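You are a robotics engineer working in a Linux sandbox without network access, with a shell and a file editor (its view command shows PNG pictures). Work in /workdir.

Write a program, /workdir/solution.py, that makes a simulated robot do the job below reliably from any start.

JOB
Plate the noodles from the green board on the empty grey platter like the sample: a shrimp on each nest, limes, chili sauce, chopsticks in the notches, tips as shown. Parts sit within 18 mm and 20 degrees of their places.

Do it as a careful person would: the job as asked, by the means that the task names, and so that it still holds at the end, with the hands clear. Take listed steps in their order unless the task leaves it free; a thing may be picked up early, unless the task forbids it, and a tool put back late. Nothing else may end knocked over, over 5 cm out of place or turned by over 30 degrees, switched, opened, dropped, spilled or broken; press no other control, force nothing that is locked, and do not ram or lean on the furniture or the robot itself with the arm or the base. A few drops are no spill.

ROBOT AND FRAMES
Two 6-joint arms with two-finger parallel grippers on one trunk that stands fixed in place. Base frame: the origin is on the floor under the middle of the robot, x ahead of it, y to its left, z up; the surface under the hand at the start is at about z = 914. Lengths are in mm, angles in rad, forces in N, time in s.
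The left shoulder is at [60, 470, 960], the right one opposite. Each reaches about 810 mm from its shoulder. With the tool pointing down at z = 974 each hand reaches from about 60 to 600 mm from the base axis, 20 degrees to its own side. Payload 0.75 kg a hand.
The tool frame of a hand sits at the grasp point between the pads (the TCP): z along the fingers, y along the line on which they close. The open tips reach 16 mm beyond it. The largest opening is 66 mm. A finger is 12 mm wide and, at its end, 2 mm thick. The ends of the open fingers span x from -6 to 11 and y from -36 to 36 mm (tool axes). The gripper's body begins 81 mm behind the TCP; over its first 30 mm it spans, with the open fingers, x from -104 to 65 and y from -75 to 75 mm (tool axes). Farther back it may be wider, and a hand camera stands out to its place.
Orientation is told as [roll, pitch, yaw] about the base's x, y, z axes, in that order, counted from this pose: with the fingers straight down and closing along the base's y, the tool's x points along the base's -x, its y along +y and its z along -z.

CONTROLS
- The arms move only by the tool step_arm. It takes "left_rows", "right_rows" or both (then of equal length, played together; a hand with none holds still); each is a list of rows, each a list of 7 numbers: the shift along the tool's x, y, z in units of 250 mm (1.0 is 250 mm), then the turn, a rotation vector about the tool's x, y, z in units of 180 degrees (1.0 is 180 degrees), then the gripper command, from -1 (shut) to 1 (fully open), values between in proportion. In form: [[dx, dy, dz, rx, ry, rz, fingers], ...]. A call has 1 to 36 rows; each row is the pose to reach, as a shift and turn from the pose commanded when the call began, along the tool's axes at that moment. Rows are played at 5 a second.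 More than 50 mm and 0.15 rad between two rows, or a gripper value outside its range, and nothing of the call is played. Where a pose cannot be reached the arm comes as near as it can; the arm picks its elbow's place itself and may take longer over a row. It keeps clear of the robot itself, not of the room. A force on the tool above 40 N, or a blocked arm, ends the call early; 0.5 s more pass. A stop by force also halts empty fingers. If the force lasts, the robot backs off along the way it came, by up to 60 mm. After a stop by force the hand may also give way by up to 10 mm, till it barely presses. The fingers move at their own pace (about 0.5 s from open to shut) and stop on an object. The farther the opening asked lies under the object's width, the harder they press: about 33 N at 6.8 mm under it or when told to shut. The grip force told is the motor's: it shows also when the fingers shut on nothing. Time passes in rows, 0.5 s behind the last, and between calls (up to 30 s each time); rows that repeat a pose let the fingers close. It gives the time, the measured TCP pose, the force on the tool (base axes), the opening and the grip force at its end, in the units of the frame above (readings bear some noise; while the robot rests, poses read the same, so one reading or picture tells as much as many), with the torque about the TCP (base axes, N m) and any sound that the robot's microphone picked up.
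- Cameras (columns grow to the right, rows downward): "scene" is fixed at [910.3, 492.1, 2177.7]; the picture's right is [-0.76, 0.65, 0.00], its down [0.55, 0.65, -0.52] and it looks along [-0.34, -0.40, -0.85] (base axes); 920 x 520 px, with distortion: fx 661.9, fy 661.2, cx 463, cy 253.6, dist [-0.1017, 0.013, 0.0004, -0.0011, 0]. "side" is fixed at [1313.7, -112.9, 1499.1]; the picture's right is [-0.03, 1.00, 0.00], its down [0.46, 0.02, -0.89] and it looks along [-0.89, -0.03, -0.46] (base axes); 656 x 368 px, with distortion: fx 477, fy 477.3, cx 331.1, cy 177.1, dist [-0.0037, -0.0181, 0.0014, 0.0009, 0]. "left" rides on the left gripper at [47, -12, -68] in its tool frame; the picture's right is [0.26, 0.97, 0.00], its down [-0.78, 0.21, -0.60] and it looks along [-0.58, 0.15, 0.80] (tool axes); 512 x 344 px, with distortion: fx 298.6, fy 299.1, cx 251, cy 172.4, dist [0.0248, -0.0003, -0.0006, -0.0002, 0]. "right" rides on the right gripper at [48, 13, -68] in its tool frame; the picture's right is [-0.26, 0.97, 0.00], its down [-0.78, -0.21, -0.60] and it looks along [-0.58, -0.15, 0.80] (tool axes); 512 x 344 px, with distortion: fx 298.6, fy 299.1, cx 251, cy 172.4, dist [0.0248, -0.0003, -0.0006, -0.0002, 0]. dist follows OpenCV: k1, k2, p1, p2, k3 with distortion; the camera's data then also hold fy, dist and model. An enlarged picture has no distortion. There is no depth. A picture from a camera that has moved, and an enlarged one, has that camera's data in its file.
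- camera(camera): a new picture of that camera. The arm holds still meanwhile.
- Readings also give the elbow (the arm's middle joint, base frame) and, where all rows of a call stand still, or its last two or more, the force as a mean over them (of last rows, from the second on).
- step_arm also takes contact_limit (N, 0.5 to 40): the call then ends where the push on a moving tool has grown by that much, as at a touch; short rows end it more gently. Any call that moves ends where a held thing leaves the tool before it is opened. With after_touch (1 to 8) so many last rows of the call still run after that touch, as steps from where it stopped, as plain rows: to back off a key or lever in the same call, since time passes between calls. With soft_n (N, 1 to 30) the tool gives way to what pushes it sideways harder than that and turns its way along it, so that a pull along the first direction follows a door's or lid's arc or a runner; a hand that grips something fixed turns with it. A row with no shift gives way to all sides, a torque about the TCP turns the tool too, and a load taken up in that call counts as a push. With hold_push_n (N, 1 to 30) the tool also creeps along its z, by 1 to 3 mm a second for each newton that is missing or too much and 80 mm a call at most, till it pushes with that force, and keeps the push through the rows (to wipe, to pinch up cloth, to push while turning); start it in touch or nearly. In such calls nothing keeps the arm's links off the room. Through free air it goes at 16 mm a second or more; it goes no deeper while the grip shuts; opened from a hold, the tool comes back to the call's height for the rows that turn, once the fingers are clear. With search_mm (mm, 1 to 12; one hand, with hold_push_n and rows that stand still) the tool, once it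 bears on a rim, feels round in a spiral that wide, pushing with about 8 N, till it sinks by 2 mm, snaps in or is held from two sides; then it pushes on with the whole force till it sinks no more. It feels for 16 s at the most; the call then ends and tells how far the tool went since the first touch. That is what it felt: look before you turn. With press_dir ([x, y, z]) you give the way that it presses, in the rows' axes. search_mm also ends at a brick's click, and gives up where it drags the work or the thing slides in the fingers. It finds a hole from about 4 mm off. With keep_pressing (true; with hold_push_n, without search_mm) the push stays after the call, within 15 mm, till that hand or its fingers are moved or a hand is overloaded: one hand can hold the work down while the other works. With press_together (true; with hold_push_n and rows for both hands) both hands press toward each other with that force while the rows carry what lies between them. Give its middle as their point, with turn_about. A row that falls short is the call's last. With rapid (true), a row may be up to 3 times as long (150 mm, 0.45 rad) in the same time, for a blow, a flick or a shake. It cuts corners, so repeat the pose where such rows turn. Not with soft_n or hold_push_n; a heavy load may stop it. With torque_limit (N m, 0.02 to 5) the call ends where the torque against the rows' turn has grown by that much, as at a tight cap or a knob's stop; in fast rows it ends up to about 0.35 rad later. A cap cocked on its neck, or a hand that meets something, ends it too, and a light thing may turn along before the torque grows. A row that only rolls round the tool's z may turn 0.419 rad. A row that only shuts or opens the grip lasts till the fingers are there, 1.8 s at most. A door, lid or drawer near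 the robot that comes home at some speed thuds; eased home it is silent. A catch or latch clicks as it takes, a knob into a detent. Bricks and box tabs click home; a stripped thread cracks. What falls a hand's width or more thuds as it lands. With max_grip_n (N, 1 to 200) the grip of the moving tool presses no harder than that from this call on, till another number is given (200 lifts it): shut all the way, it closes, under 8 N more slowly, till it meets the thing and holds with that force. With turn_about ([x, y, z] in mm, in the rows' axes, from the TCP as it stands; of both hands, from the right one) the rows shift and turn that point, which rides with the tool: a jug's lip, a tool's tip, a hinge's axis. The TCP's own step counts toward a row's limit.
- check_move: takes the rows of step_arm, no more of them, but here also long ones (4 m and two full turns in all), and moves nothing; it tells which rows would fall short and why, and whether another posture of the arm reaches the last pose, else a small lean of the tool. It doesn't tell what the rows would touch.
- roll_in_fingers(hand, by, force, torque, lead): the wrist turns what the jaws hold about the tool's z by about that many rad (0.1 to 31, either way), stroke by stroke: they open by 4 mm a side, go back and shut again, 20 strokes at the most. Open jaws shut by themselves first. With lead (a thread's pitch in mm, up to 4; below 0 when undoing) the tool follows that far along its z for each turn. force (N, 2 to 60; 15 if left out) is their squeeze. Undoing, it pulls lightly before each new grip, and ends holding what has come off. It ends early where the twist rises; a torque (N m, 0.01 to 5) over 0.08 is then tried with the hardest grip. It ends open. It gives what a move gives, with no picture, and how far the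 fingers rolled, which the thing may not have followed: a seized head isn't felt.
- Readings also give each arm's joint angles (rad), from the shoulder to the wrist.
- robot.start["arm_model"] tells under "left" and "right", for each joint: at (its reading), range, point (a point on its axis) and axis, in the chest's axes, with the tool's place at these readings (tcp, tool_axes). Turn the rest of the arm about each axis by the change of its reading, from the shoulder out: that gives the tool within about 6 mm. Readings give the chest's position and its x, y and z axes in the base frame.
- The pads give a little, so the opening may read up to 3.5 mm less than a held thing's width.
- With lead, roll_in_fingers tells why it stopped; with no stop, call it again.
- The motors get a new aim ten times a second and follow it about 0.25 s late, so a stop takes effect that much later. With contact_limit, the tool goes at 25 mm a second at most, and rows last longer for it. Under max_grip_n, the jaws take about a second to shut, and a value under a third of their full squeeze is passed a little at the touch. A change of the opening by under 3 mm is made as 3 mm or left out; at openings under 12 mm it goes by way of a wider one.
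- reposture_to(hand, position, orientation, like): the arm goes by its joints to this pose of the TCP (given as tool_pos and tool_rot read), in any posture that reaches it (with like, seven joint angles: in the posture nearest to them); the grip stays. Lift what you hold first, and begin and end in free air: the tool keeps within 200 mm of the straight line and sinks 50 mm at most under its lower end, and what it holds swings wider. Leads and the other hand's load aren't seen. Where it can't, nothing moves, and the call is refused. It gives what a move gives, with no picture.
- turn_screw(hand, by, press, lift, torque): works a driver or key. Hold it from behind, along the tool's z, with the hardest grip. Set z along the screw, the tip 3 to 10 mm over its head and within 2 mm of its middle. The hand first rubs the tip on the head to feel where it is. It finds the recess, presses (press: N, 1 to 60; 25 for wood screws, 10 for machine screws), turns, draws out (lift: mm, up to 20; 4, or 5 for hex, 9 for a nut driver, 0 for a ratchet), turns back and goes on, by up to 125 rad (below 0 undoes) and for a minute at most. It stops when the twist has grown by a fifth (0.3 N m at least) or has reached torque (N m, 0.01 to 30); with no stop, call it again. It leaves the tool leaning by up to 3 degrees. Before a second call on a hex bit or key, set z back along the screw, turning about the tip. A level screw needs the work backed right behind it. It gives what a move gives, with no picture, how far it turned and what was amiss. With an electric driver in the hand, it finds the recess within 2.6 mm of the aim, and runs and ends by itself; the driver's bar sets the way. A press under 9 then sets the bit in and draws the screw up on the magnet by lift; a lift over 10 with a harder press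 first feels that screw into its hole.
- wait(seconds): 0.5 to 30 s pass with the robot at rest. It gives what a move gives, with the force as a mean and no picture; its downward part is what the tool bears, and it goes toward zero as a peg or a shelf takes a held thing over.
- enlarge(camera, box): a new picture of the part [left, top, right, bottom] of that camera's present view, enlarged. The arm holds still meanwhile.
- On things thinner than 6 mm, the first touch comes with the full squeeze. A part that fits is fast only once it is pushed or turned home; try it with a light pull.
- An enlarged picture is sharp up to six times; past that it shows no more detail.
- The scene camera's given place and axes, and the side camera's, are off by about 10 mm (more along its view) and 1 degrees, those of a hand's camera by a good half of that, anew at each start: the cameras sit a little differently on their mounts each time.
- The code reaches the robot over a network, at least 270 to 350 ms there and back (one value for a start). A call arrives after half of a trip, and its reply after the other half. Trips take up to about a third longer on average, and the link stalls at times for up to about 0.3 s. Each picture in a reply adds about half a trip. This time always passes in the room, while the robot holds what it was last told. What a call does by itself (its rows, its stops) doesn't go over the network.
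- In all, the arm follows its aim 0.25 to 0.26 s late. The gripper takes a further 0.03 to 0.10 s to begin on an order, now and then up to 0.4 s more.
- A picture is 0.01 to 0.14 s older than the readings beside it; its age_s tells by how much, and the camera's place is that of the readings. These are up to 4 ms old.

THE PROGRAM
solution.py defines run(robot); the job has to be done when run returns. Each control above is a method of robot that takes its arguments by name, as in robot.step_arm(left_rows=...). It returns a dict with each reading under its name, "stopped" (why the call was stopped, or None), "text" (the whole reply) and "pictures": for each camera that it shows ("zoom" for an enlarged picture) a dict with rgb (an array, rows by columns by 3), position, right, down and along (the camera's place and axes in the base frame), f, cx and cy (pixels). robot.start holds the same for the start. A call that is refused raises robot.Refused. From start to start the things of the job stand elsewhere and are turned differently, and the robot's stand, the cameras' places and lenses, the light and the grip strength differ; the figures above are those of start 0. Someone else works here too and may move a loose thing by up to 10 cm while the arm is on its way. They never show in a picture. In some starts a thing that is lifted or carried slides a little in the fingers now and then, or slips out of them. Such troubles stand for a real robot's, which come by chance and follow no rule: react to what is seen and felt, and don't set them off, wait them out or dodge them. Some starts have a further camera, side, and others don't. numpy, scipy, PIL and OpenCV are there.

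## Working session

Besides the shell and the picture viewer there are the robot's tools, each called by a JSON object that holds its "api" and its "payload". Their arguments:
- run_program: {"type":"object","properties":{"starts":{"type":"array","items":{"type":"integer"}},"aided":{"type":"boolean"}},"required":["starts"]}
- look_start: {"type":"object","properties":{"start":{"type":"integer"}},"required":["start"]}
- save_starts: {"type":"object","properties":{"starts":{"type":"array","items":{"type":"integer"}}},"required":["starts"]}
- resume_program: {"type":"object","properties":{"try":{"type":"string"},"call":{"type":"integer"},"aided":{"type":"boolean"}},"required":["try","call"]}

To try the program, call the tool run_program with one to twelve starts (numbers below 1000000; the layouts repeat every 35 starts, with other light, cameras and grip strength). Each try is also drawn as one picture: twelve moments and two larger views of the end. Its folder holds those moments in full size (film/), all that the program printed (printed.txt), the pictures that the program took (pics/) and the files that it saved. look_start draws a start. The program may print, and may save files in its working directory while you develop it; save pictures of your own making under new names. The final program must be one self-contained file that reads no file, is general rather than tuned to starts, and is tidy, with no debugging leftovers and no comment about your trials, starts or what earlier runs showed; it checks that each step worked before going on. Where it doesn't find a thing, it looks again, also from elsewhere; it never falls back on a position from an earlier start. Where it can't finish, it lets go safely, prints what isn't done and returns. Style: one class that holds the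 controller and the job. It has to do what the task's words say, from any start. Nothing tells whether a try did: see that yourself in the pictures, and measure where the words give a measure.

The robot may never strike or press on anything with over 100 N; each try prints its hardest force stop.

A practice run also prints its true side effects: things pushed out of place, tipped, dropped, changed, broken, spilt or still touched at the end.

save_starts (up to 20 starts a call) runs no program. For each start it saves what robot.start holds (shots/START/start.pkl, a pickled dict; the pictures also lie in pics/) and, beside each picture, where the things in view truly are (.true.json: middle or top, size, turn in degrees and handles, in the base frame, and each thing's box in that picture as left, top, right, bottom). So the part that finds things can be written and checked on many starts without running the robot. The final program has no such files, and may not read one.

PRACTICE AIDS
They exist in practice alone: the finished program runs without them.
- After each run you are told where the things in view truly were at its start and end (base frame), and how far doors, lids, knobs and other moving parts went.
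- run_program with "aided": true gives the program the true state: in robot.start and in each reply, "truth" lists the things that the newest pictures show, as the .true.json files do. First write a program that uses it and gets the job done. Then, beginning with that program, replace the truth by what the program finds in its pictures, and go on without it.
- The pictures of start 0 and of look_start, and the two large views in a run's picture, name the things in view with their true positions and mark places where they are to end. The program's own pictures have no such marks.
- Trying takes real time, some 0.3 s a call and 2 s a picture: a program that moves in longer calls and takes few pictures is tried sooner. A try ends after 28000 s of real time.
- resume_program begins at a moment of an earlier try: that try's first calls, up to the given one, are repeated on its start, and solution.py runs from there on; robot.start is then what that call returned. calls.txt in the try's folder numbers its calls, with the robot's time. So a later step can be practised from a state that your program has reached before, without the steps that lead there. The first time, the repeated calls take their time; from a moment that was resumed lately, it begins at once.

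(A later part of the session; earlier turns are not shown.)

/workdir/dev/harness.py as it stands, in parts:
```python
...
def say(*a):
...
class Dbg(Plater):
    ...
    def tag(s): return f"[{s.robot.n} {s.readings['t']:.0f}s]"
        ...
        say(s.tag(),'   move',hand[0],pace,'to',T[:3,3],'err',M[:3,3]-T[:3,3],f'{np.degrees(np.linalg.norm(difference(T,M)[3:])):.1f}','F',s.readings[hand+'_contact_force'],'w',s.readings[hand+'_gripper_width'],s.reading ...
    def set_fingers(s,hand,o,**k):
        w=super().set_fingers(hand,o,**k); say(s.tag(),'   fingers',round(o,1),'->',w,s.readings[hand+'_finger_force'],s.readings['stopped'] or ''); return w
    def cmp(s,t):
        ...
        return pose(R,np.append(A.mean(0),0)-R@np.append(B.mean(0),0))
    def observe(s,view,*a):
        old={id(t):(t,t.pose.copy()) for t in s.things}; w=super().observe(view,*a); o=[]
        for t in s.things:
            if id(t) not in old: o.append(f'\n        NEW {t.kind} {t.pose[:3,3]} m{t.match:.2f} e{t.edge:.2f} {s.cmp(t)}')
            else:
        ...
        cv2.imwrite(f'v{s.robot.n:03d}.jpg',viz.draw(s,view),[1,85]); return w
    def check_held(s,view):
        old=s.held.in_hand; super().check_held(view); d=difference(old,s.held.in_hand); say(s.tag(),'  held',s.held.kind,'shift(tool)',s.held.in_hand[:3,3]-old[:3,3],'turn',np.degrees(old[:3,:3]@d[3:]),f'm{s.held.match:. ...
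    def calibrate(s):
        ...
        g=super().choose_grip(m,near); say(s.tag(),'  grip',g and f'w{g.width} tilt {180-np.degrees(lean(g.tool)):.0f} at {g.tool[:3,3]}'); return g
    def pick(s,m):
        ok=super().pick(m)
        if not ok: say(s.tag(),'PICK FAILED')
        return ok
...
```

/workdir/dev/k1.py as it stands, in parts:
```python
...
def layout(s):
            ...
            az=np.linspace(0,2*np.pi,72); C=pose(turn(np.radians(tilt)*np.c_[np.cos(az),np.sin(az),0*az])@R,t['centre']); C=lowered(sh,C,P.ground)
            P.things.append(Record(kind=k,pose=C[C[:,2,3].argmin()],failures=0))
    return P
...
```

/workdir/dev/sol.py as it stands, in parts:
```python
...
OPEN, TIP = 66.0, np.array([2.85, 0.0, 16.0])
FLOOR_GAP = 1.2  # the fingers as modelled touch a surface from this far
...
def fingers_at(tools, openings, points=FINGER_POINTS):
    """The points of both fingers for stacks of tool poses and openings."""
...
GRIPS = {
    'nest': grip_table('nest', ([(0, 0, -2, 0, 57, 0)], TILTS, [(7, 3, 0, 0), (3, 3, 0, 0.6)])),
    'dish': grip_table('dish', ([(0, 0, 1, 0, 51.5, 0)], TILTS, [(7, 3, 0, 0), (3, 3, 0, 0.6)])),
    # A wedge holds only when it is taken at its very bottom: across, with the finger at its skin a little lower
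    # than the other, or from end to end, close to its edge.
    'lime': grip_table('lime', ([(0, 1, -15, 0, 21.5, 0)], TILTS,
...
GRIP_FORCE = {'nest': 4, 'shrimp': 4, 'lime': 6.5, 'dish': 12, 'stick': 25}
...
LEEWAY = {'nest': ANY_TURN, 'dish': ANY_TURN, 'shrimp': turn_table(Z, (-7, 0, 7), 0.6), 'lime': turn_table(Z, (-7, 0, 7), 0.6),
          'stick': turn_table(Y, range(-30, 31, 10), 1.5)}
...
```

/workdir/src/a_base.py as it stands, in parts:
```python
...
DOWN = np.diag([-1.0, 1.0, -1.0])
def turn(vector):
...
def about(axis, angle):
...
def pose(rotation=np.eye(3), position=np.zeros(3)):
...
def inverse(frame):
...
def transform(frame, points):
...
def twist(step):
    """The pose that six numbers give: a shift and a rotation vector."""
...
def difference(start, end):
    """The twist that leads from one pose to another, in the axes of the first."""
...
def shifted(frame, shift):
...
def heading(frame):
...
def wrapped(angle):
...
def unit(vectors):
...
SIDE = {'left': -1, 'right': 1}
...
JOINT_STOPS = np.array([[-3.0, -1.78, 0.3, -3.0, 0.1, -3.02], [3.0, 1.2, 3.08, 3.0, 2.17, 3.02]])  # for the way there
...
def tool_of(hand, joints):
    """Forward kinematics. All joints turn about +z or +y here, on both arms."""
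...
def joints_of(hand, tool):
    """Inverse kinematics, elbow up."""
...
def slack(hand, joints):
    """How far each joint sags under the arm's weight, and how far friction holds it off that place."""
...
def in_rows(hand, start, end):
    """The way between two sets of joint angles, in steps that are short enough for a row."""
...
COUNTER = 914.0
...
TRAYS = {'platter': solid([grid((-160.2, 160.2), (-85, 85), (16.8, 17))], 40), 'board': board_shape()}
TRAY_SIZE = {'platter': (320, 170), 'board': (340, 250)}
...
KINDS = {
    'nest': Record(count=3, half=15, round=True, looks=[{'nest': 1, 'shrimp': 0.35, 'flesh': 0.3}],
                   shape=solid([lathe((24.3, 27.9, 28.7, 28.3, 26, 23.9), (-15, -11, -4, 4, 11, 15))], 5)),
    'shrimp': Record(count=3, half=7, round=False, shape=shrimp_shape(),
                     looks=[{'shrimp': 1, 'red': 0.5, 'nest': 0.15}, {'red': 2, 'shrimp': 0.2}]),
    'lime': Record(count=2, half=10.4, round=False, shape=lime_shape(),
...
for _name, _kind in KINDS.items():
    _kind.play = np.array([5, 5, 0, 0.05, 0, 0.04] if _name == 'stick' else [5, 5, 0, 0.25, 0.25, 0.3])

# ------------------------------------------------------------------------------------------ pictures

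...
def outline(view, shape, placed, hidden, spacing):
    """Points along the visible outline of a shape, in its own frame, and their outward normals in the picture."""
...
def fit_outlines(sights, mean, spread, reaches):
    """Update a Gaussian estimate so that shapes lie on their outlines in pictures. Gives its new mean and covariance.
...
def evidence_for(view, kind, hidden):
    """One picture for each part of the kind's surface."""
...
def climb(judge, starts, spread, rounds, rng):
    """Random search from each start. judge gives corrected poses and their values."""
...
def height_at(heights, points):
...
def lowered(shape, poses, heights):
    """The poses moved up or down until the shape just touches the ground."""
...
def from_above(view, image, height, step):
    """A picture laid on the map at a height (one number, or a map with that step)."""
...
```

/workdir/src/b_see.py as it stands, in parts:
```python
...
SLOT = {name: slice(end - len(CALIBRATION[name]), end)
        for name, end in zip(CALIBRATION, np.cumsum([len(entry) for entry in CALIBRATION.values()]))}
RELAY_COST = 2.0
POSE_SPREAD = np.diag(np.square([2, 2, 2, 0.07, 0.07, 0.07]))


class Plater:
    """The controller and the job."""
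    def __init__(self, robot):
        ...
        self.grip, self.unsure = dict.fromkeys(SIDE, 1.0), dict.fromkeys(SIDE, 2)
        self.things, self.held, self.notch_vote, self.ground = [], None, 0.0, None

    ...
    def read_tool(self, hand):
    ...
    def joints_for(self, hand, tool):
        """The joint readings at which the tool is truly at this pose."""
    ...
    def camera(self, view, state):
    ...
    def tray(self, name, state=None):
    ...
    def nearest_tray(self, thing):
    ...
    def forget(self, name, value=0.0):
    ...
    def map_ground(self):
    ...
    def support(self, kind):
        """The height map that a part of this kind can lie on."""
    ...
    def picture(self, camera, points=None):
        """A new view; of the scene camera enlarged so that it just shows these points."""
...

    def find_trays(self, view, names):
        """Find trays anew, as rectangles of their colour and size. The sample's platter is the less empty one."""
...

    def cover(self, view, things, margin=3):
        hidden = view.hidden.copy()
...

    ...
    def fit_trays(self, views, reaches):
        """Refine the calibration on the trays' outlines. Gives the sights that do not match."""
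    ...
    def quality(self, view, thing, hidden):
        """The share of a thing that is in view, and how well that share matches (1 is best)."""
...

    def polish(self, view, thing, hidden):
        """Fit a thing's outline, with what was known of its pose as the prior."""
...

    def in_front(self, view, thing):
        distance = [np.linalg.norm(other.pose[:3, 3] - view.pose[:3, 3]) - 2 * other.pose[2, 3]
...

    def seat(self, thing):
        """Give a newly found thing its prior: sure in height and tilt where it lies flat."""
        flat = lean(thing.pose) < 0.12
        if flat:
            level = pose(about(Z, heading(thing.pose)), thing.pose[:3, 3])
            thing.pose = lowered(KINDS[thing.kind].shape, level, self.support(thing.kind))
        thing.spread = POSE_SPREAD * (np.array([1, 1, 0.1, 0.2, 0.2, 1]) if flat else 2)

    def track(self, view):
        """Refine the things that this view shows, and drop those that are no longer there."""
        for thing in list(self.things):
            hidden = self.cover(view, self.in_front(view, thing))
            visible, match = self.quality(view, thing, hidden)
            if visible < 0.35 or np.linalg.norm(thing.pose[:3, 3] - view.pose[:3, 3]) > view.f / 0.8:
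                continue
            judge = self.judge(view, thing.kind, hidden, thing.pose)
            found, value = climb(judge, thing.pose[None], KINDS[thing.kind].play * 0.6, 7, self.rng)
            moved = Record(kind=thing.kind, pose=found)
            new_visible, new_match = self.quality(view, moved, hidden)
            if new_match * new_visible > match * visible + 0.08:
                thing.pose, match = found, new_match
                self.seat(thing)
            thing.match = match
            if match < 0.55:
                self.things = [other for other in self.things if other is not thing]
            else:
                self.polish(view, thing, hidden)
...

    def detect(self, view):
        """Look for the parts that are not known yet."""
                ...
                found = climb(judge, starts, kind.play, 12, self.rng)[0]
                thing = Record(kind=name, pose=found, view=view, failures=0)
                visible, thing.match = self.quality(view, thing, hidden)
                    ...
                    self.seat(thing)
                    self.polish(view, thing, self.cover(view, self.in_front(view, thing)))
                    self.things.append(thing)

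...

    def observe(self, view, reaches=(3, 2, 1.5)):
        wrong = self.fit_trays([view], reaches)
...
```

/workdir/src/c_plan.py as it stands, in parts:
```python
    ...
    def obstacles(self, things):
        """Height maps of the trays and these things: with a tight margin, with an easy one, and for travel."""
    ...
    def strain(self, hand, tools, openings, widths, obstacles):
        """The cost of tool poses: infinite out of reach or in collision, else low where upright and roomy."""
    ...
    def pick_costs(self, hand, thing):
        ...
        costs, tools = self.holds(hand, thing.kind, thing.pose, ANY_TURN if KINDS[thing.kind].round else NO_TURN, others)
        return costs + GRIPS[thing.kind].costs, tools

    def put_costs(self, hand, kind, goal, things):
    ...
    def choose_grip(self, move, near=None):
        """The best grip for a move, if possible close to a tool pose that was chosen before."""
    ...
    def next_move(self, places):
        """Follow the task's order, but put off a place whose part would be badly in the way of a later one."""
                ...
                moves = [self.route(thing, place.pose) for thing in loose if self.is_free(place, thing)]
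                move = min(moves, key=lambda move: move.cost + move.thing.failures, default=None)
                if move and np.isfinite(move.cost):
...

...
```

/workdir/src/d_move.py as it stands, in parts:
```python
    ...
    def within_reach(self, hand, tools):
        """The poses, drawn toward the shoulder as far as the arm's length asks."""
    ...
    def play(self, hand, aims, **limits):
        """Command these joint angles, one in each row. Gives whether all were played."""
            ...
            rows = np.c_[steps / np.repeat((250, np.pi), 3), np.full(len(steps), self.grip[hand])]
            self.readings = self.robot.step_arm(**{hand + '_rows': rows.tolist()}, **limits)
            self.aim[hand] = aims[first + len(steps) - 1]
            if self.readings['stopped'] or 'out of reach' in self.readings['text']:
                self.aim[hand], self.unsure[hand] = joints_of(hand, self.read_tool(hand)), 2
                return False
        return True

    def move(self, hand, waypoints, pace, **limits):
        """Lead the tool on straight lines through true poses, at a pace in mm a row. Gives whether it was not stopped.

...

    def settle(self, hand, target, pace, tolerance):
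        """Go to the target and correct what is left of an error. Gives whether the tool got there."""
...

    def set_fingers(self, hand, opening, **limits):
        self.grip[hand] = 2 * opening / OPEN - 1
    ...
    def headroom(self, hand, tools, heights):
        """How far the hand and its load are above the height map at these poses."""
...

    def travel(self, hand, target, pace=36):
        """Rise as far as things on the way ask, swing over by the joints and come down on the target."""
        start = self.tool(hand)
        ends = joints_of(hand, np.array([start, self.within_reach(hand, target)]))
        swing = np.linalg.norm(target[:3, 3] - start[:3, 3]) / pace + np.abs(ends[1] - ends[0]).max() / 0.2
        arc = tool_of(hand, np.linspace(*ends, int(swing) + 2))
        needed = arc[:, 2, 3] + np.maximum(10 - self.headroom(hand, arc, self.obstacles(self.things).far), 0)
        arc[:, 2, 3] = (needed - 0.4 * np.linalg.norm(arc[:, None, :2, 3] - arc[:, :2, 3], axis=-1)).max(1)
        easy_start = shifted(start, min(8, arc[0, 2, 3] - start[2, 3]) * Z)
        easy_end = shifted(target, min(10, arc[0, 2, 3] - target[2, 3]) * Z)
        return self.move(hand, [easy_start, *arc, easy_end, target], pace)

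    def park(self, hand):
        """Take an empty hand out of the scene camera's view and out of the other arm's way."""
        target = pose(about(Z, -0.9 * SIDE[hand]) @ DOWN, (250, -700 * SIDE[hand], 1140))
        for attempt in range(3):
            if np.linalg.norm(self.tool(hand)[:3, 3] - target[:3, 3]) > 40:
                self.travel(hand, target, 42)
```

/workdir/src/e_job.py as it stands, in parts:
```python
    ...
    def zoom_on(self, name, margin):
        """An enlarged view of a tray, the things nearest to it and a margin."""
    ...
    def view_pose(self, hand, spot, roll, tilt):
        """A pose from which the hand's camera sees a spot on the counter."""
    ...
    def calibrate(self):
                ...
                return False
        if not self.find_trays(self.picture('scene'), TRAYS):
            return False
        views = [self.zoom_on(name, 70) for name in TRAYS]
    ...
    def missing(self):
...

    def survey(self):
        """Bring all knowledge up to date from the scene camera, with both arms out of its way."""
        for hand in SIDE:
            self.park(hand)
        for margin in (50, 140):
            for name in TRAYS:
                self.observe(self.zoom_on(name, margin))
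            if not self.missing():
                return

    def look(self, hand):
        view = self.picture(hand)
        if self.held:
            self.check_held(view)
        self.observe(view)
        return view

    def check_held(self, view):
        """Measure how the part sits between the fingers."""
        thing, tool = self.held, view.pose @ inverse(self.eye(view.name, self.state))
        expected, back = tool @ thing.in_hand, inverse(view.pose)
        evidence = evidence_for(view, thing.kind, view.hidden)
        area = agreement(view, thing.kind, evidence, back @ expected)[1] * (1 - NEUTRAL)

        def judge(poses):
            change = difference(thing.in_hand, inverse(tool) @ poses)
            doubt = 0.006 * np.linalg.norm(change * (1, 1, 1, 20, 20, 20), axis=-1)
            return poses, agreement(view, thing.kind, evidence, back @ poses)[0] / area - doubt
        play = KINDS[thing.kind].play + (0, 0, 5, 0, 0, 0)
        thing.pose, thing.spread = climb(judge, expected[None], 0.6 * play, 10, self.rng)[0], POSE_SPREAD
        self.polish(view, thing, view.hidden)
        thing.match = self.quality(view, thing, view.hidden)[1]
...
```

```bash
cd /workdir; python - <<'E'
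def sub(s,a,b,n=1):
    assert a in s,a
    return s.replace(a,b,n)
def between(s,a,b,new):
    i=s.index(a); j=s.index(b,i); return s[:i]+new+s[j:]
p='src/a_base.py'; s=open(p).read()
s=sub(s,"""    _kind.play = np.array([5, 5, 0, 0.05, 0, 0.04] if _name == 'stick' else [5, 5, 0, 0.25, 0.25, 0.3])
""","""    _kind.play = np.array([5, 5, 0, 0.05, 0, 0.04] if _name == 'stick' else [5, 5, 0, 0.25, 0.25, 0.3])
    _kind.doubt = np.array([2, 3, 2, 0.025, 0.005, 0.025] if _name == 'stick' else [2, 2, 2, 0.09, 0.09, 0.09])
""")
open(p,'w').write(s)

p='src/b_see.py'; s=open(p).read()
s=sub(s,"POSE_SPREAD = np.diag(np.square([2, 2, 2, 0.07, 0.07, 0.07]))\n","")
s=sub(s,"self.things, self.held, self.notch_vote, self.ground = [], None, 0.0, None","self.things, self.held, self.failed_grips, self.notch_vote = [], None, [], 0.0\n        self.map_ground()")
s=between(s,"    def find_trays","    def cover",'''    def find_tray(self, view, name):
        """Find a tray anew, as a rectangle of its colour and size. Of two platters the sample's is the right-hand one."""
        chance, spots = from_above(view, view.chance[name], COUNTER + 12, 2)
        mask = ((chance > 0.5) & (spots[..., 0] > 265)).astype(np.uint8)
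        count, labels = cv2.connectedComponents(cv2.morphologyEx(mask, cv2.MORPH_OPEN, np.ones((3, 3), np.uint8)))
        old, found = self.state[SLOT[name]].copy(), []
        for label in range(1, count):
            inside = spots[labels == label].astype(np.float32)
            middle, size, angle = cv2.minAreaRect(inside)
            if np.abs(np.array(sorted(size)[::-1]) - TRAY_SIZE[name]).max() < 45:
                turned = wrapped(2 * (np.radians(angle + 90 * (size[0] < size[1])) - old[2])) / 2
                found.append((np.linalg.norm(middle - old[:2]) if old.any() else -len(inside), (*middle, old[2] + turned)))
        if found:
            riders = [thing for thing in self.things if self.nearest_tray(thing) == name]
            before = self.tray(name)
            self.forget(name, min(found)[1])
            for thing in riders:
                thing.pose = self.tray(name) @ inverse(before) @ thing.pose
            self.map_ground()
        return bool(found)

'''.replace(" Of two platters the sample's is the right-hand one."," The sample's platter shows less of the colour."))
s=between(s,"    def polish","    def in_front",'''    def seat(self, thing):
        """Lay a thing level on its support where it cannot be leaning, or hardly is. Gives whether it lies level."""
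        shape, heights = KINDS[thing.kind].shape, self.support(thing.kind)
        level = lowered(shape, pose(about(Z, heading(thing.pose)), thing.pose[:3, 3]), heights)
        even = np.ptp(height_at(heights, transform(level, shape.skin * (1.1, 1.1, 1)))) < 1
        offset = np.abs((transform(level, shape.skin) - transform(thing.pose, shape.skin))[:, 2]).max()
        if offset < (12 if even else 4):
            thing.pose = level
        return thing.pose is level

    def polish(self, view, thing, hidden):
        """Fit a thing's outline."""
        level = thing is not self.held and self.seat(thing)
        kind, placed = KINDS[thing.kind], inverse(view.pose) @ thing.pose
        evidence = np.minimum(evidence_for(view, thing.kind, view.frame).max(-1), 1)
        sight = Record(view=view, shape=kind.shape, evidence=evidence, hidden=hidden, spacing=2,
                       place=lambda step: placed @ twist(step))
        doubt = kind.doubt * ((1, 1, 0.2, 0.2, 0.2, 1) if level else 1)
        step = fit_outlines([sight], np.zeros(6), np.diag(doubt ** 2), (3, 3, 2, 2, 1.5, 1.2))[0]
        thing.edge = sight.share
        if sight.share > 0.35:
            thing.pose = thing.pose @ twist(step)
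            if level:
                self.seat(thing)

''')
s=between(s,"    def seat(self, thing):\n        \"\"\"Give a newly","    def detect",'''    def track(self, view, focus):
        """Refine the things that this view shows well, and the one in focus. Drop those that are no longer there."""
        for thing in list(self.things):
            hidden = self.cover(view, self.in_front(view, thing))
            visible, match = self.quality(view, thing, hidden)
            needed = 0.3 if view.name == 'scene' or thing is focus else 0.85
            if visible < needed or np.linalg.norm(thing.pose[:3, 3] - view.pose[:3, 3]) > view.f / 0.8:
                continue
            judge = self.judge(view, thing.kind, hidden, thing.pose)
            moved = Record(kind=thing.kind, pose=climb(judge, thing.pose[None], KINDS[thing.kind].play * 0.6, 7, self.rng)[0])
            new_visible, new_match = self.quality(view, moved, hidden)
            if new_match * new_visible > match * visible + 0.08:
                thing.pose, match = moved.pose, new_match
            thing.match = match
            if match < 0.5:
                self.things = [other for other in self.things if other is not thing]
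            else:
                self.polish(view, thing, hidden)

''')
s=sub(s,"thing = Record(kind=name, pose=found, view=view, failures=0)","thing = Record(kind=name, pose=found)")
s=sub(s,"""                    self.seat(thing)
                    self.polish(view, thing, self.cover""","""                    self.polish(view, thing, self.cover""")
s=s[:s.index("    def observe")]+'''    def observe(self, view, focus=None):
        """Learn all that a view shows. Gives the names of the trays that are not where they were."""
        for name in TRAYS:
            self.spread[SLOT[name], SLOT[name]] += np.diag(np.square([0.4, 0.4, 0.002]))
        moved = [sight.name for sight in self.fit_trays([view], (4, 3, 2, 1.5))]
        if not moved or view.name != 'scene':
            self.track(view, focus)
            self.detect(view)
        return moved
'''
open(p,'w').write(s)

p='src/c_plan.py'; s=open(p).read()
s=sub(s,"""        return costs + GRIPS[thing.kind].costs, tools
""","""        for failed in self.failed_grips:
            costs = costs + np.exp(-((difference(failed, tools) / np.repeat((25, 0.25), 3)) ** 2).sum(-1))
        return costs + GRIPS[thing.kind].costs, tools
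""")
s=sub(s,"key=lambda move: move.cost + move.thing.failures, default=None","key=lambda move: move.cost, default=None")
open(p,'w').write(s)

p='src/d_move.py'; s=open(p).read()
s=sub(s,"""            self.readings = self.robot.step_arm(**{hand + '_rows': rows.tolist()}, **limits)
""","""            try:
                self.readings = self.robot.step_arm(**{hand + '_rows': rows.tolist()}, **limits)
            except self.robot.Refused:
                return False
""")
s=between(s,"    def move(","    def settle",'''    def move(self, hand, waypoints, pace, touching=False):
        """Lead the tool on straight lines through true poses, at a pace in mm a row. Gives whether it was not stopped.

        Each joint's aim is set ahead by its sag and its friction. What is left of an error corrects the next
        aims, unless the move is meant to end in a touch.
        """
        path, aims = [], [self.aim[hand]]
        for start, end in zip([self.tool(hand), *waypoints], waypoints):
            step = difference(start, end)
            count = int(max(np.linalg.norm(step[:3]) / pace, np.linalg.norm(step[3:]) / min(pace / 200, 0.13))) + 1
            path.extend(start @ twist(np.outer(np.arange(1, count + 1) / count, step)))
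        joints = joints_of(hand, self.read_tool(hand))
        lead = self.aim[hand] + slack(hand, joints)[0] - joints
        way = np.unwrap([joints, *self.joints_for(hand, self.within_reach(hand, np.array(path)))], axis=0)
        for wanted in way[1:].clip(*JOINT_STOPS):
            sag, band = slack(hand, wanted)
            moving = np.abs(wanted - joints) > 4e-4
            lead = np.where(moving, np.sign(wanted - joints) * band, np.clip(lead, -band, band))
            joints = np.where(moving, wanted, joints)
            aims.extend(in_rows(hand, aims[-1], joints - sag + lead))
        if not self.play(hand, aims[1:]):
            return False
        if not touching:
            error = joints_of(hand, self.read_tool(hand)) - joints
            self.aim[hand] = self.aim[hand] + (error if self.unsure[hand] else np.clip(0.5 * error, -0.003, 0.003))
            self.unsure[hand] = max(self.unsure[hand] - 1, 0)
        return True

    def miss(self, hand, target):
        """How far the tool is from a target."""
        return np.linalg.norm(self.tool(hand)[:3, 3] - self.within_reach(hand, target)[:3, 3])

''')
s=between(s,"    def settle","    def set_fingers",'''    def settle(self, hand, target, pace):
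        """Go to the target and correct what is left of an error. Gives whether the tool got there."""
        for attempt in range(3):
            if not self.move(hand, [target], pace) or self.miss(hand, target) > 8:
                return False
            if self.miss(hand, target) < 1.5:
                break
        return self.miss(hand, target) < 3.5

''')
s=between(s,"    def travel","    def park",'''    def travel(self, hand, target, pace=36):
        """Rise as far as things on the way ask, swing over by the joints with the load level, and come down.

        Gives whether the tool got there.
        """
        for attempt in range(3):
            start = self.tool(hand)
            ends = joints_of(hand, np.array([start, self.within_reach(hand, target)]))
            swing = np.linalg.norm(target[:3, 3] - start[:3, 3]) / pace + np.abs(ends[1] - ends[0]).max() / 0.2
            arc = tool_of(hand, np.linspace(*ends, int(swing) + 2))
            for _ in range(3 if self.held else 0):
                ups = (arc @ self.held.in_hand)[:, :3, 2]
                arc[:, :3, :3] = turn(np.cross(ups, unit(np.linspace(ups[0], ups[-1], len(arc))))) @ arc[:, :3, :3]
            needed = arc[:, 2, 3] + np.maximum(10 - self.headroom(hand, arc, self.obstacles(self.things).far), 0)
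            arc[:, 2, 3] = (needed - 0.4 * np.linalg.norm(arc[:, None, :2, 3] - arc[:, :2, 3], axis=-1)).max(1)
            easy_start = shifted(start, min(8, arc[0, 2, 3] - start[2, 3]) * Z)
            easy_end = shifted(target, min(10, arc[-1, 2, 3] - target[2, 3]) * Z)
            if self.move(hand, [easy_start, *arc, easy_end, target], pace) and self.miss(hand, target) < 7:
                return True
            if self.held and not self.still_holds(hand):
                break
        return False

    def still_holds(self, hand):
        """Whether the fingers are still as far apart as the held part keeps them."""
        return self.set_fingers(hand, 0) > 0.6 * self.held.width

''')
s=s[:s.index("    def park")]+'''    def park(self, hand):
        """Take an empty hand out of the scene camera's view and out of the other arm's way."""
        target = pose(about(Z, -0.9 * SIDE[hand]) @ DOWN, (250, -700 * SIDE[hand], 1140))
        if self.miss(hand, target) > 40:
            self.travel(hand, target, 42)
'''
open(p,'w').write(s)

p='src/e_job.py'; s=open(p).read()
s=sub(s,"""        if not self.find_trays(self.picture('scene'), TRAYS):
""","""        whole = self.picture('scene')
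        if not all(self.find_tray(whole, name) for name in TRAYS):
""")
s=between(s,"    def survey","    def check_held",'''    def survey(self):
        """Bring all knowledge up to date from the scene camera, with both arms out of its way."""
        for hand in SIDE:
            self.park(hand)
        for margin in (50, 140):
            for name in TRAYS:
                for moved in self.observe(self.zoom_on(name, margin)):
                    self.find_tray(self.picture('scene'), moved)
                    self.fit_trays([self.zoom_on(moved, 70)], (15, 12, 10, 8, 6, 5, 4, 3, 2, 1.5))
                    self.observe(self.zoom_on(moved, margin))
            if not self.missing():
                return

    def search(self):
        """Look round the trays from close by, until all parts are known."""
        for hand, name in (('left', 'board'), ('right', 'platter')):
            for x, y in ((-1, -1), (0, -1), (1, -1), (1, 1), (0, 1), (-1, 1)):
                if self.missing():
                    spot = transform(self.tray(name), np.array([[150 * x, 0.4 * TRAY_SIZE[name][1] * y, 0]]))[0]
                    self.travel(hand, self.view_pose(hand, spot, self.rng.uniform(-1, 1), 0.3))
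                    self.look(hand)
            self.park(hand)

    def look(self, hand, focus=None):
        """Learn from the hand's camera. Gives the names of the trays that are not where they were."""
        view = self.picture(hand)
        if self.held:
            self.check_held(view)
        return self.observe(view, focus)

''')
s=sub(s,"thing.pose, thing.spread = climb(judge, expected[None], 0.6 * play, 10, self.rng)[0], POSE_SPREAD","thing.pose = climb(judge, expected[None], 0.6 * play, 10, self.rng)[0]")
s=s[:s.index("    def pick(")]+'''    def approach(self, move):
        """Bring the hand over a thing and look at it from there, until the grip is settled. Gives that grip, or None."""
        hand, thing, grip = move.hand, move.thing, self.choose_grip(move)
        for attempt in range(4):
            before, self.grip[hand] = grip, 2 * grip.opening / OPEN - 1
            if not self.travel(hand, grip.tool @ pose(position=-48 * Z)):
                self.failed_grips.append(grip.tool)
                return None
            self.look(hand, thing)
            grip = self.choose_grip(move, before.tool) if any(other is thing for other in self.things) else None
            if grip is None:
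                break
            change = difference(before.tool, grip.tool)
            if np.linalg.norm(change[:3]) < 8 and np.linalg.norm(change[3:]) < 0.25:
                return grip
        self.failed_grips.append(before.tool)
        return None

    def pick(self, move):
        """Take a thing and try the grip with a short lift. Gives whether it is in the hand."""
        hand, thing, grip = move.hand, move.thing, self.approach(move)
        if grip is None:
            return False
        self.grip[hand] = 2 * grip.opening / OPEN - 1
        tips = fingers_at(grip.tool, grip.opening)
        touch = thing.kind == 'lime' and (tips[:, 2] - height_at(self.ground, tips)).min() < FLOOR_GAP + 1
        if (self.move(hand, [grip.tool @ pose(position=-36 * Z)], 8) and self.settle(hand, shifted(grip.tool, 2 * touch * Z), 6)
                and (not touch or self.move(hand, [shifted(grip.tool, -2.5 * Z)], 3, touching=True))):
            thing.width, start = self.set_fingers(hand, 0, max_grip_n=GRIP_FORCE[thing.kind]), self.tool(hand)
            if abs(thing.width + 1 - grip.width) < 0.1 * grip.width + 3:
                self.move(hand, [shifted(start, 9 * Z)], 3)
                if self.set_fingers(hand, 0) > thing.width - 1.5:
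                    self.things = [other for other in self.things if other is not thing]
                    self.held, thing.origin, thing.in_hand = thing, start, inverse(start) @ thing.pose
                    return True
                if self.readings[hand + '_gripper_width'] > 0.6 * thing.width:
                    self.move(hand, [shifted(start, 2 * Z)], 3, touching=True)
        self.failed_grips.append(grip.tool)
        self.let_go(hand, grip.opening)
        return False

    def let_go(self, hand, opening):
        """Open the fingers and draw them back along their length."""
        self.held = None
        self.set_fingers(hand, opening)
        self.move(hand, [self.tool(hand) @ pose(position=-back * Z) for back in (12, 50)], 10)

    def put_pose(self, hand, goal):
        """The best tool pose that sets the held part down on a goal, or None."""
        thing, width = self.held, self.readings[hand + '_gripper_width']
        turns, drops = LEEWAY[thing.kind], np.array([0, 1, 2, 3.5, 5])
        tools = shifted((goal @ turns.poses @ inverse(thing.in_hand))[:, None], np.outer(drops, Z))
        costs = self.strain(hand, tools, min(width + 11, OPEN), width, self.obstacles(self.things))
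        costs = costs + turns.costs[:, None] + 0.7 * drops
        return tools.reshape(-1, 4, 4)[costs.argmin()] if np.isfinite(costs).any() else None

    def carry(self, hand, goal):
        """Bring the held part over a goal and check there how it sits in the fingers. Gives the tool's last pose, or None."""
        tool = self.put_pose(hand, goal)
        for attempt in range(4):
            if tool is None or not self.travel(hand, shifted(tool, 14 * Z), 24):
                break
            trays = {name: self.tray(name) for name in TRAYS}
            name = self.nearest_tray(Record(pose=goal))
            if name in self.look(hand):
                break
            goal = self.tray(name) @ inverse(trays[name]) @ goal
            before, tool = tool, self.put_pose(hand, goal)
            if tool is not None and np.linalg.norm(difference(before, tool) * (1, 1, 1, 40, 40, 40)) < 14:
                return tool
        return None

    def put(self, move):
        """Set the held part down on its goal or, where that fails, back where it was."""
        hand, thing = move.hand, self.held
        tool = self.carry(hand, move.goal)
        if tool is None and self.still_holds(hand):
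            self.failed_grips.append(thing.origin)
            tool = shifted(thing.origin, Z)
            self.travel(hand, shifted(tool, 14 * Z), 24)
        if tool is not None and self.settle(hand, shifted(tool, 6 * Z), 6):
            self.move(hand, [shifted(tool, -Z)], 3, touching=True)
        if self.readings[hand + '_gripper_width'] > 0.6 * thing.width:
            thing.pose = self.tool(hand) @ thing.in_hand
            self.seat(thing)
            self.things.append(thing)
        self.let_go(hand, min(thing.width + 11, OPEN))
        self.look(hand, thing)

    def work(self):
        """Gives the places that are still empty at the end."""
        if not any(self.calibrate() for attempt in range(2)):
            return self.places()
        if self.notch_vote < 0:
            self.state[SLOT['platter']][2] += np.pi
            self.map_ground()
        searches = 0
        for attempt in range(45):
            self.survey()
            places = self.places()
            move = self.next_move(places)
            if move is None:
                if all(place.thing for place in places) or searches == 3:
                    break
                searches += 1
                self.search()
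            elif self.pick(move):
                self.put(move)
        return [place for place in places if not place.thing]


def run(robot):
    empty = Plater(robot).work()
    print('Not done: ' + ', '.join(place.kind for place in empty) if empty else 'All parts are plated.')
'''
open(p,'w').write(s)
p='dev/harness.py'; s=open(p).read()
s=sub(s,"def observe(s,view,*a):","def observe(s,view,*a,**k):").replace("super().observe(view,*a)","super().observe(view,*a,**k)")
s=sub(s,"def set_fingers(s,hand,o,**k):\n        w=super().set_fingers(hand,o,**k); say(s.tag(),'   fingers',round(o,1),'->',w,s.readings[hand+'_finger_force'],s.readings['stopped'] or '')","def set_fingers(s,hand,o,**k):\n        w=super().set_fingers(hand,o,**k); say(s.tag(),'   fingers',round(o,1),'->',w,s.readings[hand+'_finger_force'],(s.readings['stopped'] or '')[:60])")
open(p,'w').write(s)
E
sed -i 's/,failures=0//' dev/k1.py
bash dev/mk.sh; cat > solution.py <<'E'
import sys; sys.path.insert(0,'/workdir/dev')
from harness import run
E
cd dev; python k1.py 0 7 4 2>&1 | cut -c1-250
```

```text
import 1.9061217308044434 {'nest': 52, 'dish': 52, 'lime': 182, 'shrimp': 529, 'stick': 312}
0 11 18 18s neL>3[0,0] neR0[8,8] neL2[24,24] neL>3[8,8] neR0[0,0] shL>3[0,0,w45] shR0[8,8,w45] shR2[24,24,w47] shL2[32,32,w46] liL>3[23,17,w22] liR1[17,17,w22] liL>8[48,48,w22] liR0[6,6,w22] diR0[16,16] stL>4[0,0] stR1[8,13] stL>4[0,0] stR1[0,10]
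7 11 15 12s neL1[6,32] neL0[16,16] neL0[0,0] shL2[32,32,w46] shL1[16,16,w45] shL1[12,10,w45] liL1[17,17,w22] liL>4[25,25,w22] liR0[6,6,w22] diL>4[10,16] diR1[16,16] stL>6[0,0] stR3[32,37] stL>6[0,0] stR3[32,33]
4 11 19 29s neL>3[8,8] neR0[0,0] neL>3[8,8] neR0[0,0] neL>3[16,16] neR0[0,0] shL>3[0,0,w45] shR0[0,0,w45] shL>3[0,0,w45] shR0[0,0,w45] shL>3[0,0,w45] shR0[0,0,w45] liL>3[17,17,w22] liR0[6,6,w22] diR1[24,24] stL>3[0,0] stR0[0,10] stL>3[0,0] stR0[8,8] 
```

{"api": "run_program", "payload": {"starts": [0,7,4,12], "aided": true}}

```text
start 0: the program ran to its end; ended at 1726 s after 681 calls; force stops 0; side effects: none; picture: runs/017_start0/film.png
truly, at the start (base frame, mm): oblong platter middle [468.0, -164.0, 923.0], turned -11.0 degrees; noodle nest middle [518.0, 300.0, 939.0], turned -86.0 degrees; noodle nest middle [525.0, 213.0, 939.0], turned -86.0 degrees; noodle nest middle [486.0, 90.0, 939.0], turned -163.0 degrees; jumbo shrimp middle [396.0, 380.0, 921.0], turned 164.0 degrees; jumbo shrimp middle [303.0, 92.0, 921.0], turned -119.0 degrees; jumbo shrimp middle [440.0, 256.0, 931.0], turned 55.0 degrees; lime wedge middle [562.0, 35.0, 934.0], turned -87.0 degrees; lime wedge middle [497.0, 376.0, 930.0], turned -40.0 degrees; chili sauce dish middle [406.0, 20.0, 935.0], turned 81.0 degrees; red chopstick middle [391.0, 220.0, 942.0], turned -176.0 degrees; red chopstick middle [355.0, 218.0, 942.0], turned -176.0 degrees; garnish board middle [449.0, 190.0, 926.0], turned -86.0 degrees
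truly, at the end (base frame, mm): oblong platter middle [468.0, -164.0, 923.0], turned -11.0 degrees; noodle nest middle [504.0, -133.0, 935.0], turned -150.0 degrees; noodle nest middle [434.0, -120.0, 935.0], turned -136.0 degrees; noodle nest middle [361.0, -105.0, 935.0], turned -162.0 degrees; jumbo shrimp middle [362.0, -105.0, 957.0], turned 9.0 degrees; jumbo shrimp middle [432.0, -119.0, 957.0], turned 11.0 degrees; jumbo shrimp middle [506.0, -132.0, 957.0], turned 7.0 degrees; lime wedge middle [550.0, 18.0, 932.0], turned -89.0 degrees; lime wedge middle [350.0, -183.0, 930.0], turned -2.0 degrees; chili sauce dish middle [499.0, -211.0, 931.0], turned 67.0 degrees; red chopstick middle [600.0, -194.0, 931.0], turned -12.0 degrees; red chopstick middle [575.0, -186.0, 931.0], turned -12.0 degrees; sample dish middle [445.0, -540.0, 966.0], turned -88.0 degrees
empty: ['lime']

start 7: the program ran to its end; ended at 887 s after 352 calls; force stops 0; side effects: none; picture: runs/017_start7/film.png
truly, at the start (base frame, mm): oblong platter middle [456.0, -43.0, 923.0], turned -7.0 degrees; noodle nest middle [553.0, 465.0, 939.0], turned -97.0 degrees; noodle nest middle [521.0, 375.0, 939.0], turned -121.0 degrees; noodle nest middle [585.0, 278.0, 937.0], turned 114.0 degrees; jumbo shrimp middle [322.0, 425.0, 921.0], turned -113.0 degrees; jumbo shrimp middle [293.0, 238.0, 921.0], turned -96.0 degrees; jumbo shrimp middle [317.0, 342.0, 927.0], turned -36.0 degrees; lime wedge middle [545.0, 201.0, 934.0], turned -130.0 degrees; lime wedge middle [466.0, 314.0, 934.0], turned -9.0 degrees; chili sauce dish middle [419.0, 197.0, 933.0], turned 52.0 degrees; red chopstick middle [413.0, 411.0, 942.0], turned 173.0 degrees; red chopstick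 middle [377.0, 415.0, 942.0], turned 173.0 degrees; garnish board middle [464.0, 370.0, 926.0], turned -97.0 degrees; sample dish middle [497.0, -434.0, 966.0], turned -104.0 degrees
truly, at the end (base frame, mm): oblong platter middle [456.0, -43.0, 923.0], turned -7.0 degrees; noodle nest middle [418.0, -2.0, 935.0], turned -151.0 degrees; noodle nest middle [345.0, 6.0, 935.0], turned -157.0 degrees; noodle nest middle [492.0, -9.0, 935.0], turned 79.0 degrees; jumbo shrimp middle [494.0, -11.0, 957.0], turned 19.0 degrees; jumbo shrimp middle [418.0, -3.0, 957.0], turned 18.0 degrees; jumbo shrimp middle [348.0, 4.0, 957.0], turned 13.0 degrees; lime wedge middle [411.0, -78.0, 930.0], turned -10.0 degrees; lime wedge middle [341.0, -72.0, 930.0], turned -15.0 degrees; chili sauce dish middle [490.0, -88.0, 931.0], turned 46.0 degrees; red chopstick middle [563.0, -58.0, 931.0], turned -7.0 degrees; red chopstick middle [589.0, -62.0, 931.0], turned -7.0 degrees; sample dish middle [497.0, -434.0, 966.0], turned -104.0 degrees
empty: []

start 4: the program ran to its end; ended at 1011 s after 433 calls; force stops 0; side effects: none; picture: runs/017_start4/film.png
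truly, at the start (base frame, mm): oblong platter middle [468.0, -219.0, 923.0], turned -11.0 degrees; noodle nest middle [577.0, 284.0, 939.0], turned 68.0 degrees; noodle nest middle [554.0, 208.0, 939.0], turned -98.0 degrees; noodle nest middle [542.0, 121.0, 939.0], turned -98.0 degrees; jumbo shrimp middle [490.0, 311.0, 931.0], turned -98.0 degrees; jumbo shrimp middle [479.0, 237.0, 931.0], turned -28.0 degrees; jumbo shrimp middle [469.0, 163.0, 931.0], turned 42.0 degrees; lime wedge middle [531.0, 11.0, 930.0], turned -15.0 degrees; lime wedge middle [459.0, 20.0, 924.0], turned -15.0 degrees; chili sauce dish middle [358.0, 83.0, 935.0], turned 147.0 degrees; red chopstick middle [425.0, 245.0, 942.0], turned 172.0 degrees; red chopstick middle [389.0, 250.0, 942.0], turned 172.0 degrees; garnish board middle [474.0, 202.0, 926.0], turned -98.0 degrees
truly, at the end (base frame, mm): oblong platter middle [468.0, -219.0, 923.0], turned -11.0 degrees; noodle nest middle [361.0, -161.0, 935.0], turned -32.0 degrees; noodle nest middle [504.0, -190.0, 935.0], turned -169.0 degrees; noodle nest middle [432.0, -175.0, 935.0], turned -166.0 degrees; jumbo shrimp middle [431.0, -177.0, 957.0], turned 18.0 degrees; jumbo shrimp middle [362.0, -163.0, 957.0], turned 14.0 degrees; jumbo shrimp middle [505.0, -192.0, 957.0], turned 9.0 degrees; lime wedge middle [420.0, -251.0, 930.0], turned -12.0 degrees; lime wedge middle [350.0, -240.0, 930.0], turned -7.0 degrees; chili sauce dish middle [501.0, -265.0, 931.0], turned 113.0 degrees; red chopstick middle [600.0, -244.0, 931.0], turned -11.0 degrees; red chopstick middle [573.0, -244.0, 931.0], turned -11.0 degrees; sample dish middle [459.0, -560.0, 966.0], turned -111.0 degrees
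empty: []

start 12: the program ran to its end; ended at 1204 s after 481 calls; force stops 0; side effects: none; picture: runs/017_start12/film.png
truly, at the start (base frame, mm): oblong platter middle [496.0, -69.0, 923.0], turned 21.0 degrees; noodle nest middle [532.0, 464.0, 935.0], turned 143.0 degrees; noodle nest middle [487.0, 295.0, 939.0], turned -85.0 degrees; noodle nest middle [553.0, 209.0, 936.0], turned -66.0 degrees; jumbo shrimp middle [431.0, 459.0, 924.0], turned 144.0 degrees; jumbo shrimp middle [408.0, 307.0, 931.0], turned -15.0 degrees; jumbo shrimp middle [407.0, 203.0, 931.0], turned -88.0 degrees; lime wedge middle [505.0, 128.0, 934.0], turned 143.0 degrees; lime wedge middle [421.0, 149.0, 934.0], turned 5.0 degrees; chili sauce dish middle [351.0, 142.0, 935.0], turned -85.0 degrees; red chopstick middle [353.0, 303.0, 942.0], turned -175.0 degrees; red chopstick middle [318.0, 300.0, 942.0], turned -175.0 degrees; garnish board middle [411.0, 272.0, 926.0], turned -85.0 degrees; sample dish middle [466.0, -397.0, 966.0], turned -91.0 degrees
truly, at the end (base frame, mm): oblong platter middle [496.0, -69.0, 923.0], turned 21.0 degrees; noodle nest middle [509.0, -25.0, 935.0], turned 54.0 degrees; noodle nest middle [373.0, -79.0, 935.0], turned -66.0 degrees; noodle nest middle [446.0, -50.0, 935.0], turned -129.0 degrees; jumbo shrimp middle [454.0, -53.0, 956.0], turned -106.0 degrees; jumbo shrimp middle [513.0, -25.0, 957.0], turned 38.0 degrees; jumbo shrimp middle [374.0, -79.0, 957.0], turned 46.0 degrees; lime wedge middle [407.0, -67.0, 940.0], turned 132.0 degrees; lime wedge middle [405.0, -150.0, 930.0], turned 20.0 degrees; chili sauce dish middle [548.0, -92.0, 931.0], turned -83.0 degrees; red chopstick middle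 [621.0, -24.0, 931.0], turned 22.0 degrees; red chopstick middle [596.0, -33.0, 929.0], turned -158.0 degrees; sample dish middle [466.0, -397.0, 966.0], turned -91.0 degrees
empty: ['shrimp', 'lime']
```

```bash
cd /workdir; cat > dev/sum.py <<'E'
import sys,re,glob
for d in sorted(sum([glob.glob(f'/workdir/runs/{a}*') for a in sys.argv[1:]],[])):
    L=open(d+'/dbg.txt').read().split('\n'); o=[]; n=''
    for l in L:
        m=re.match(r'\[(\d+) (\d+)s\]',l); n=m[1] if m else n
        if 'calibrated' in l: o.append('cal '+' '.join(l.split()[3:6]))
        if ' MOVE ' in l: w=l.split(); o.append(f"{n}:{w[3][:2]}{w[4][0].upper()}{'>'*(w[5]=='relay')}{float(w[7]):.0f}")
        if 'PICK FAILED' in l: o.append('FAIL')
        if 'LOST' in l: o.append('lost-'+l.split()[1][:2])
        if 'WRONG' in l: o.append('WRONG')
        if 'SHORT' in l: o.append('SHORT@'+n)
        if 'stopped' in l: o.append(('DROP@' if 'held' in l else 'STOP@')+n)
        if 'missing' in l and 'missing []' not in l: o.append('miss'+re.search(r'missing (\[.*\])',l)[1].replace("'",''))
        if 'PLACES' in l: last=l.split()[3]+' '+l.split()[1]+' real '+l.split()[-1]
        if 'Error' in l or l.startswith('END'): o.append(l[:150])
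    print(d.split('/')[-1],' '.join(o),'|',last)
E
python dev/sum.py 017
```

```text
017_start0 cal True vote 2.9 41:neL>3 59:neR0 80:neL2 98:neL>3 116:neR0 138:shL>3 157:shR0 177:shR2 198:shL2 218:liL>3 FAIL 232:liL>4 253:liR0 DROP@261 FAIL 267:liR0 FAIL 275:liR1 DROP@284 FAIL 290:liR1 DROP@300 FAIL 307:liR1 FAIL 321:liR2 DROP@330 FAIL 337:liR2 DROP@346 FAIL 352:liR1 FAIL 363:liR1 FAIL 372:liR2 FAIL 382:liR2 DROP@391 FAIL 397:liR2 DROP@404 FAIL 410:liR2 DROP@420 FAIL 427:liR2 DROP@436 FAIL 443:liR2 DROP@451 FAIL 457:liR2 DROP@466 FAIL 473:liR2 494:liL>8 DROP@503 FAIL 509:liL>8 FAIL 521:liL>9 FAIL 534:liR10 FAIL 541:liL>5 DROP@550 FAIL 556:liL>6 DROP@567 FAIL 572:liL>8 FAIL 577:diR0 598:stL>4 618:stR1 WRONG 636:stL>4 655:stR1 END ['lime'] | xxxxxx-xxxx 1712s] real 1578s
017_start12 cal True vote 2.8 43:neL1 WRONG 64:neL1 85:neL1 107:neL2 lost-ne FAIL 114:neL2 133:shL2 DROP@142 150:shL2 WRONG 168:shL2 DROP@178 187:shL4 FAIL 192:shL>4 213:shL>4 232:shR1 258:shL>3 DROP@268 276:shL1 293:liL>3 314:liR0 DROP@324 FAIL 329:liR0 350:liL>3 DROP@359 367:liR0 DROP@377 385:diR2 405:stL6 426:shR1 lost-sh FAIL lost-ne lost-li 436:stL6 lost-ne 454:stL8 lost-ne lost-ne lost-ne lost-ne END ['shrimp', 'lime'] | xxxx-x-xxxx 1186s] real 1155s
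017_start4 cal True vote 3.0 43:neL>3 63:neR0 82:neL>3 102:neR0 121:neL>3 139:neR0 160:shL>3 178:shR0 197:shL>3 217:shR0 238:shR0 256:shL>3 lost-li 275:shR0 295:liR5 313:liR6 333:diR1 351:stL>4 372:stR0 390:stL>3 411:stR0 END [] | xxxxxxxxxxx 1008s] real 990s
017_start7 cal True vote 2.6 41:neL1 58:neL0 77:neL0 lost-li 96:shL2 116:shL1 133:shL1 154:shL1 171:liL3 193:liL>6 214:liR1 237:diL>4 256:diR1 276:stL>6 294:stR3 314:stL>6 332:stR2 END [] | xxxxxxxxxxx 885s] real 856s
```

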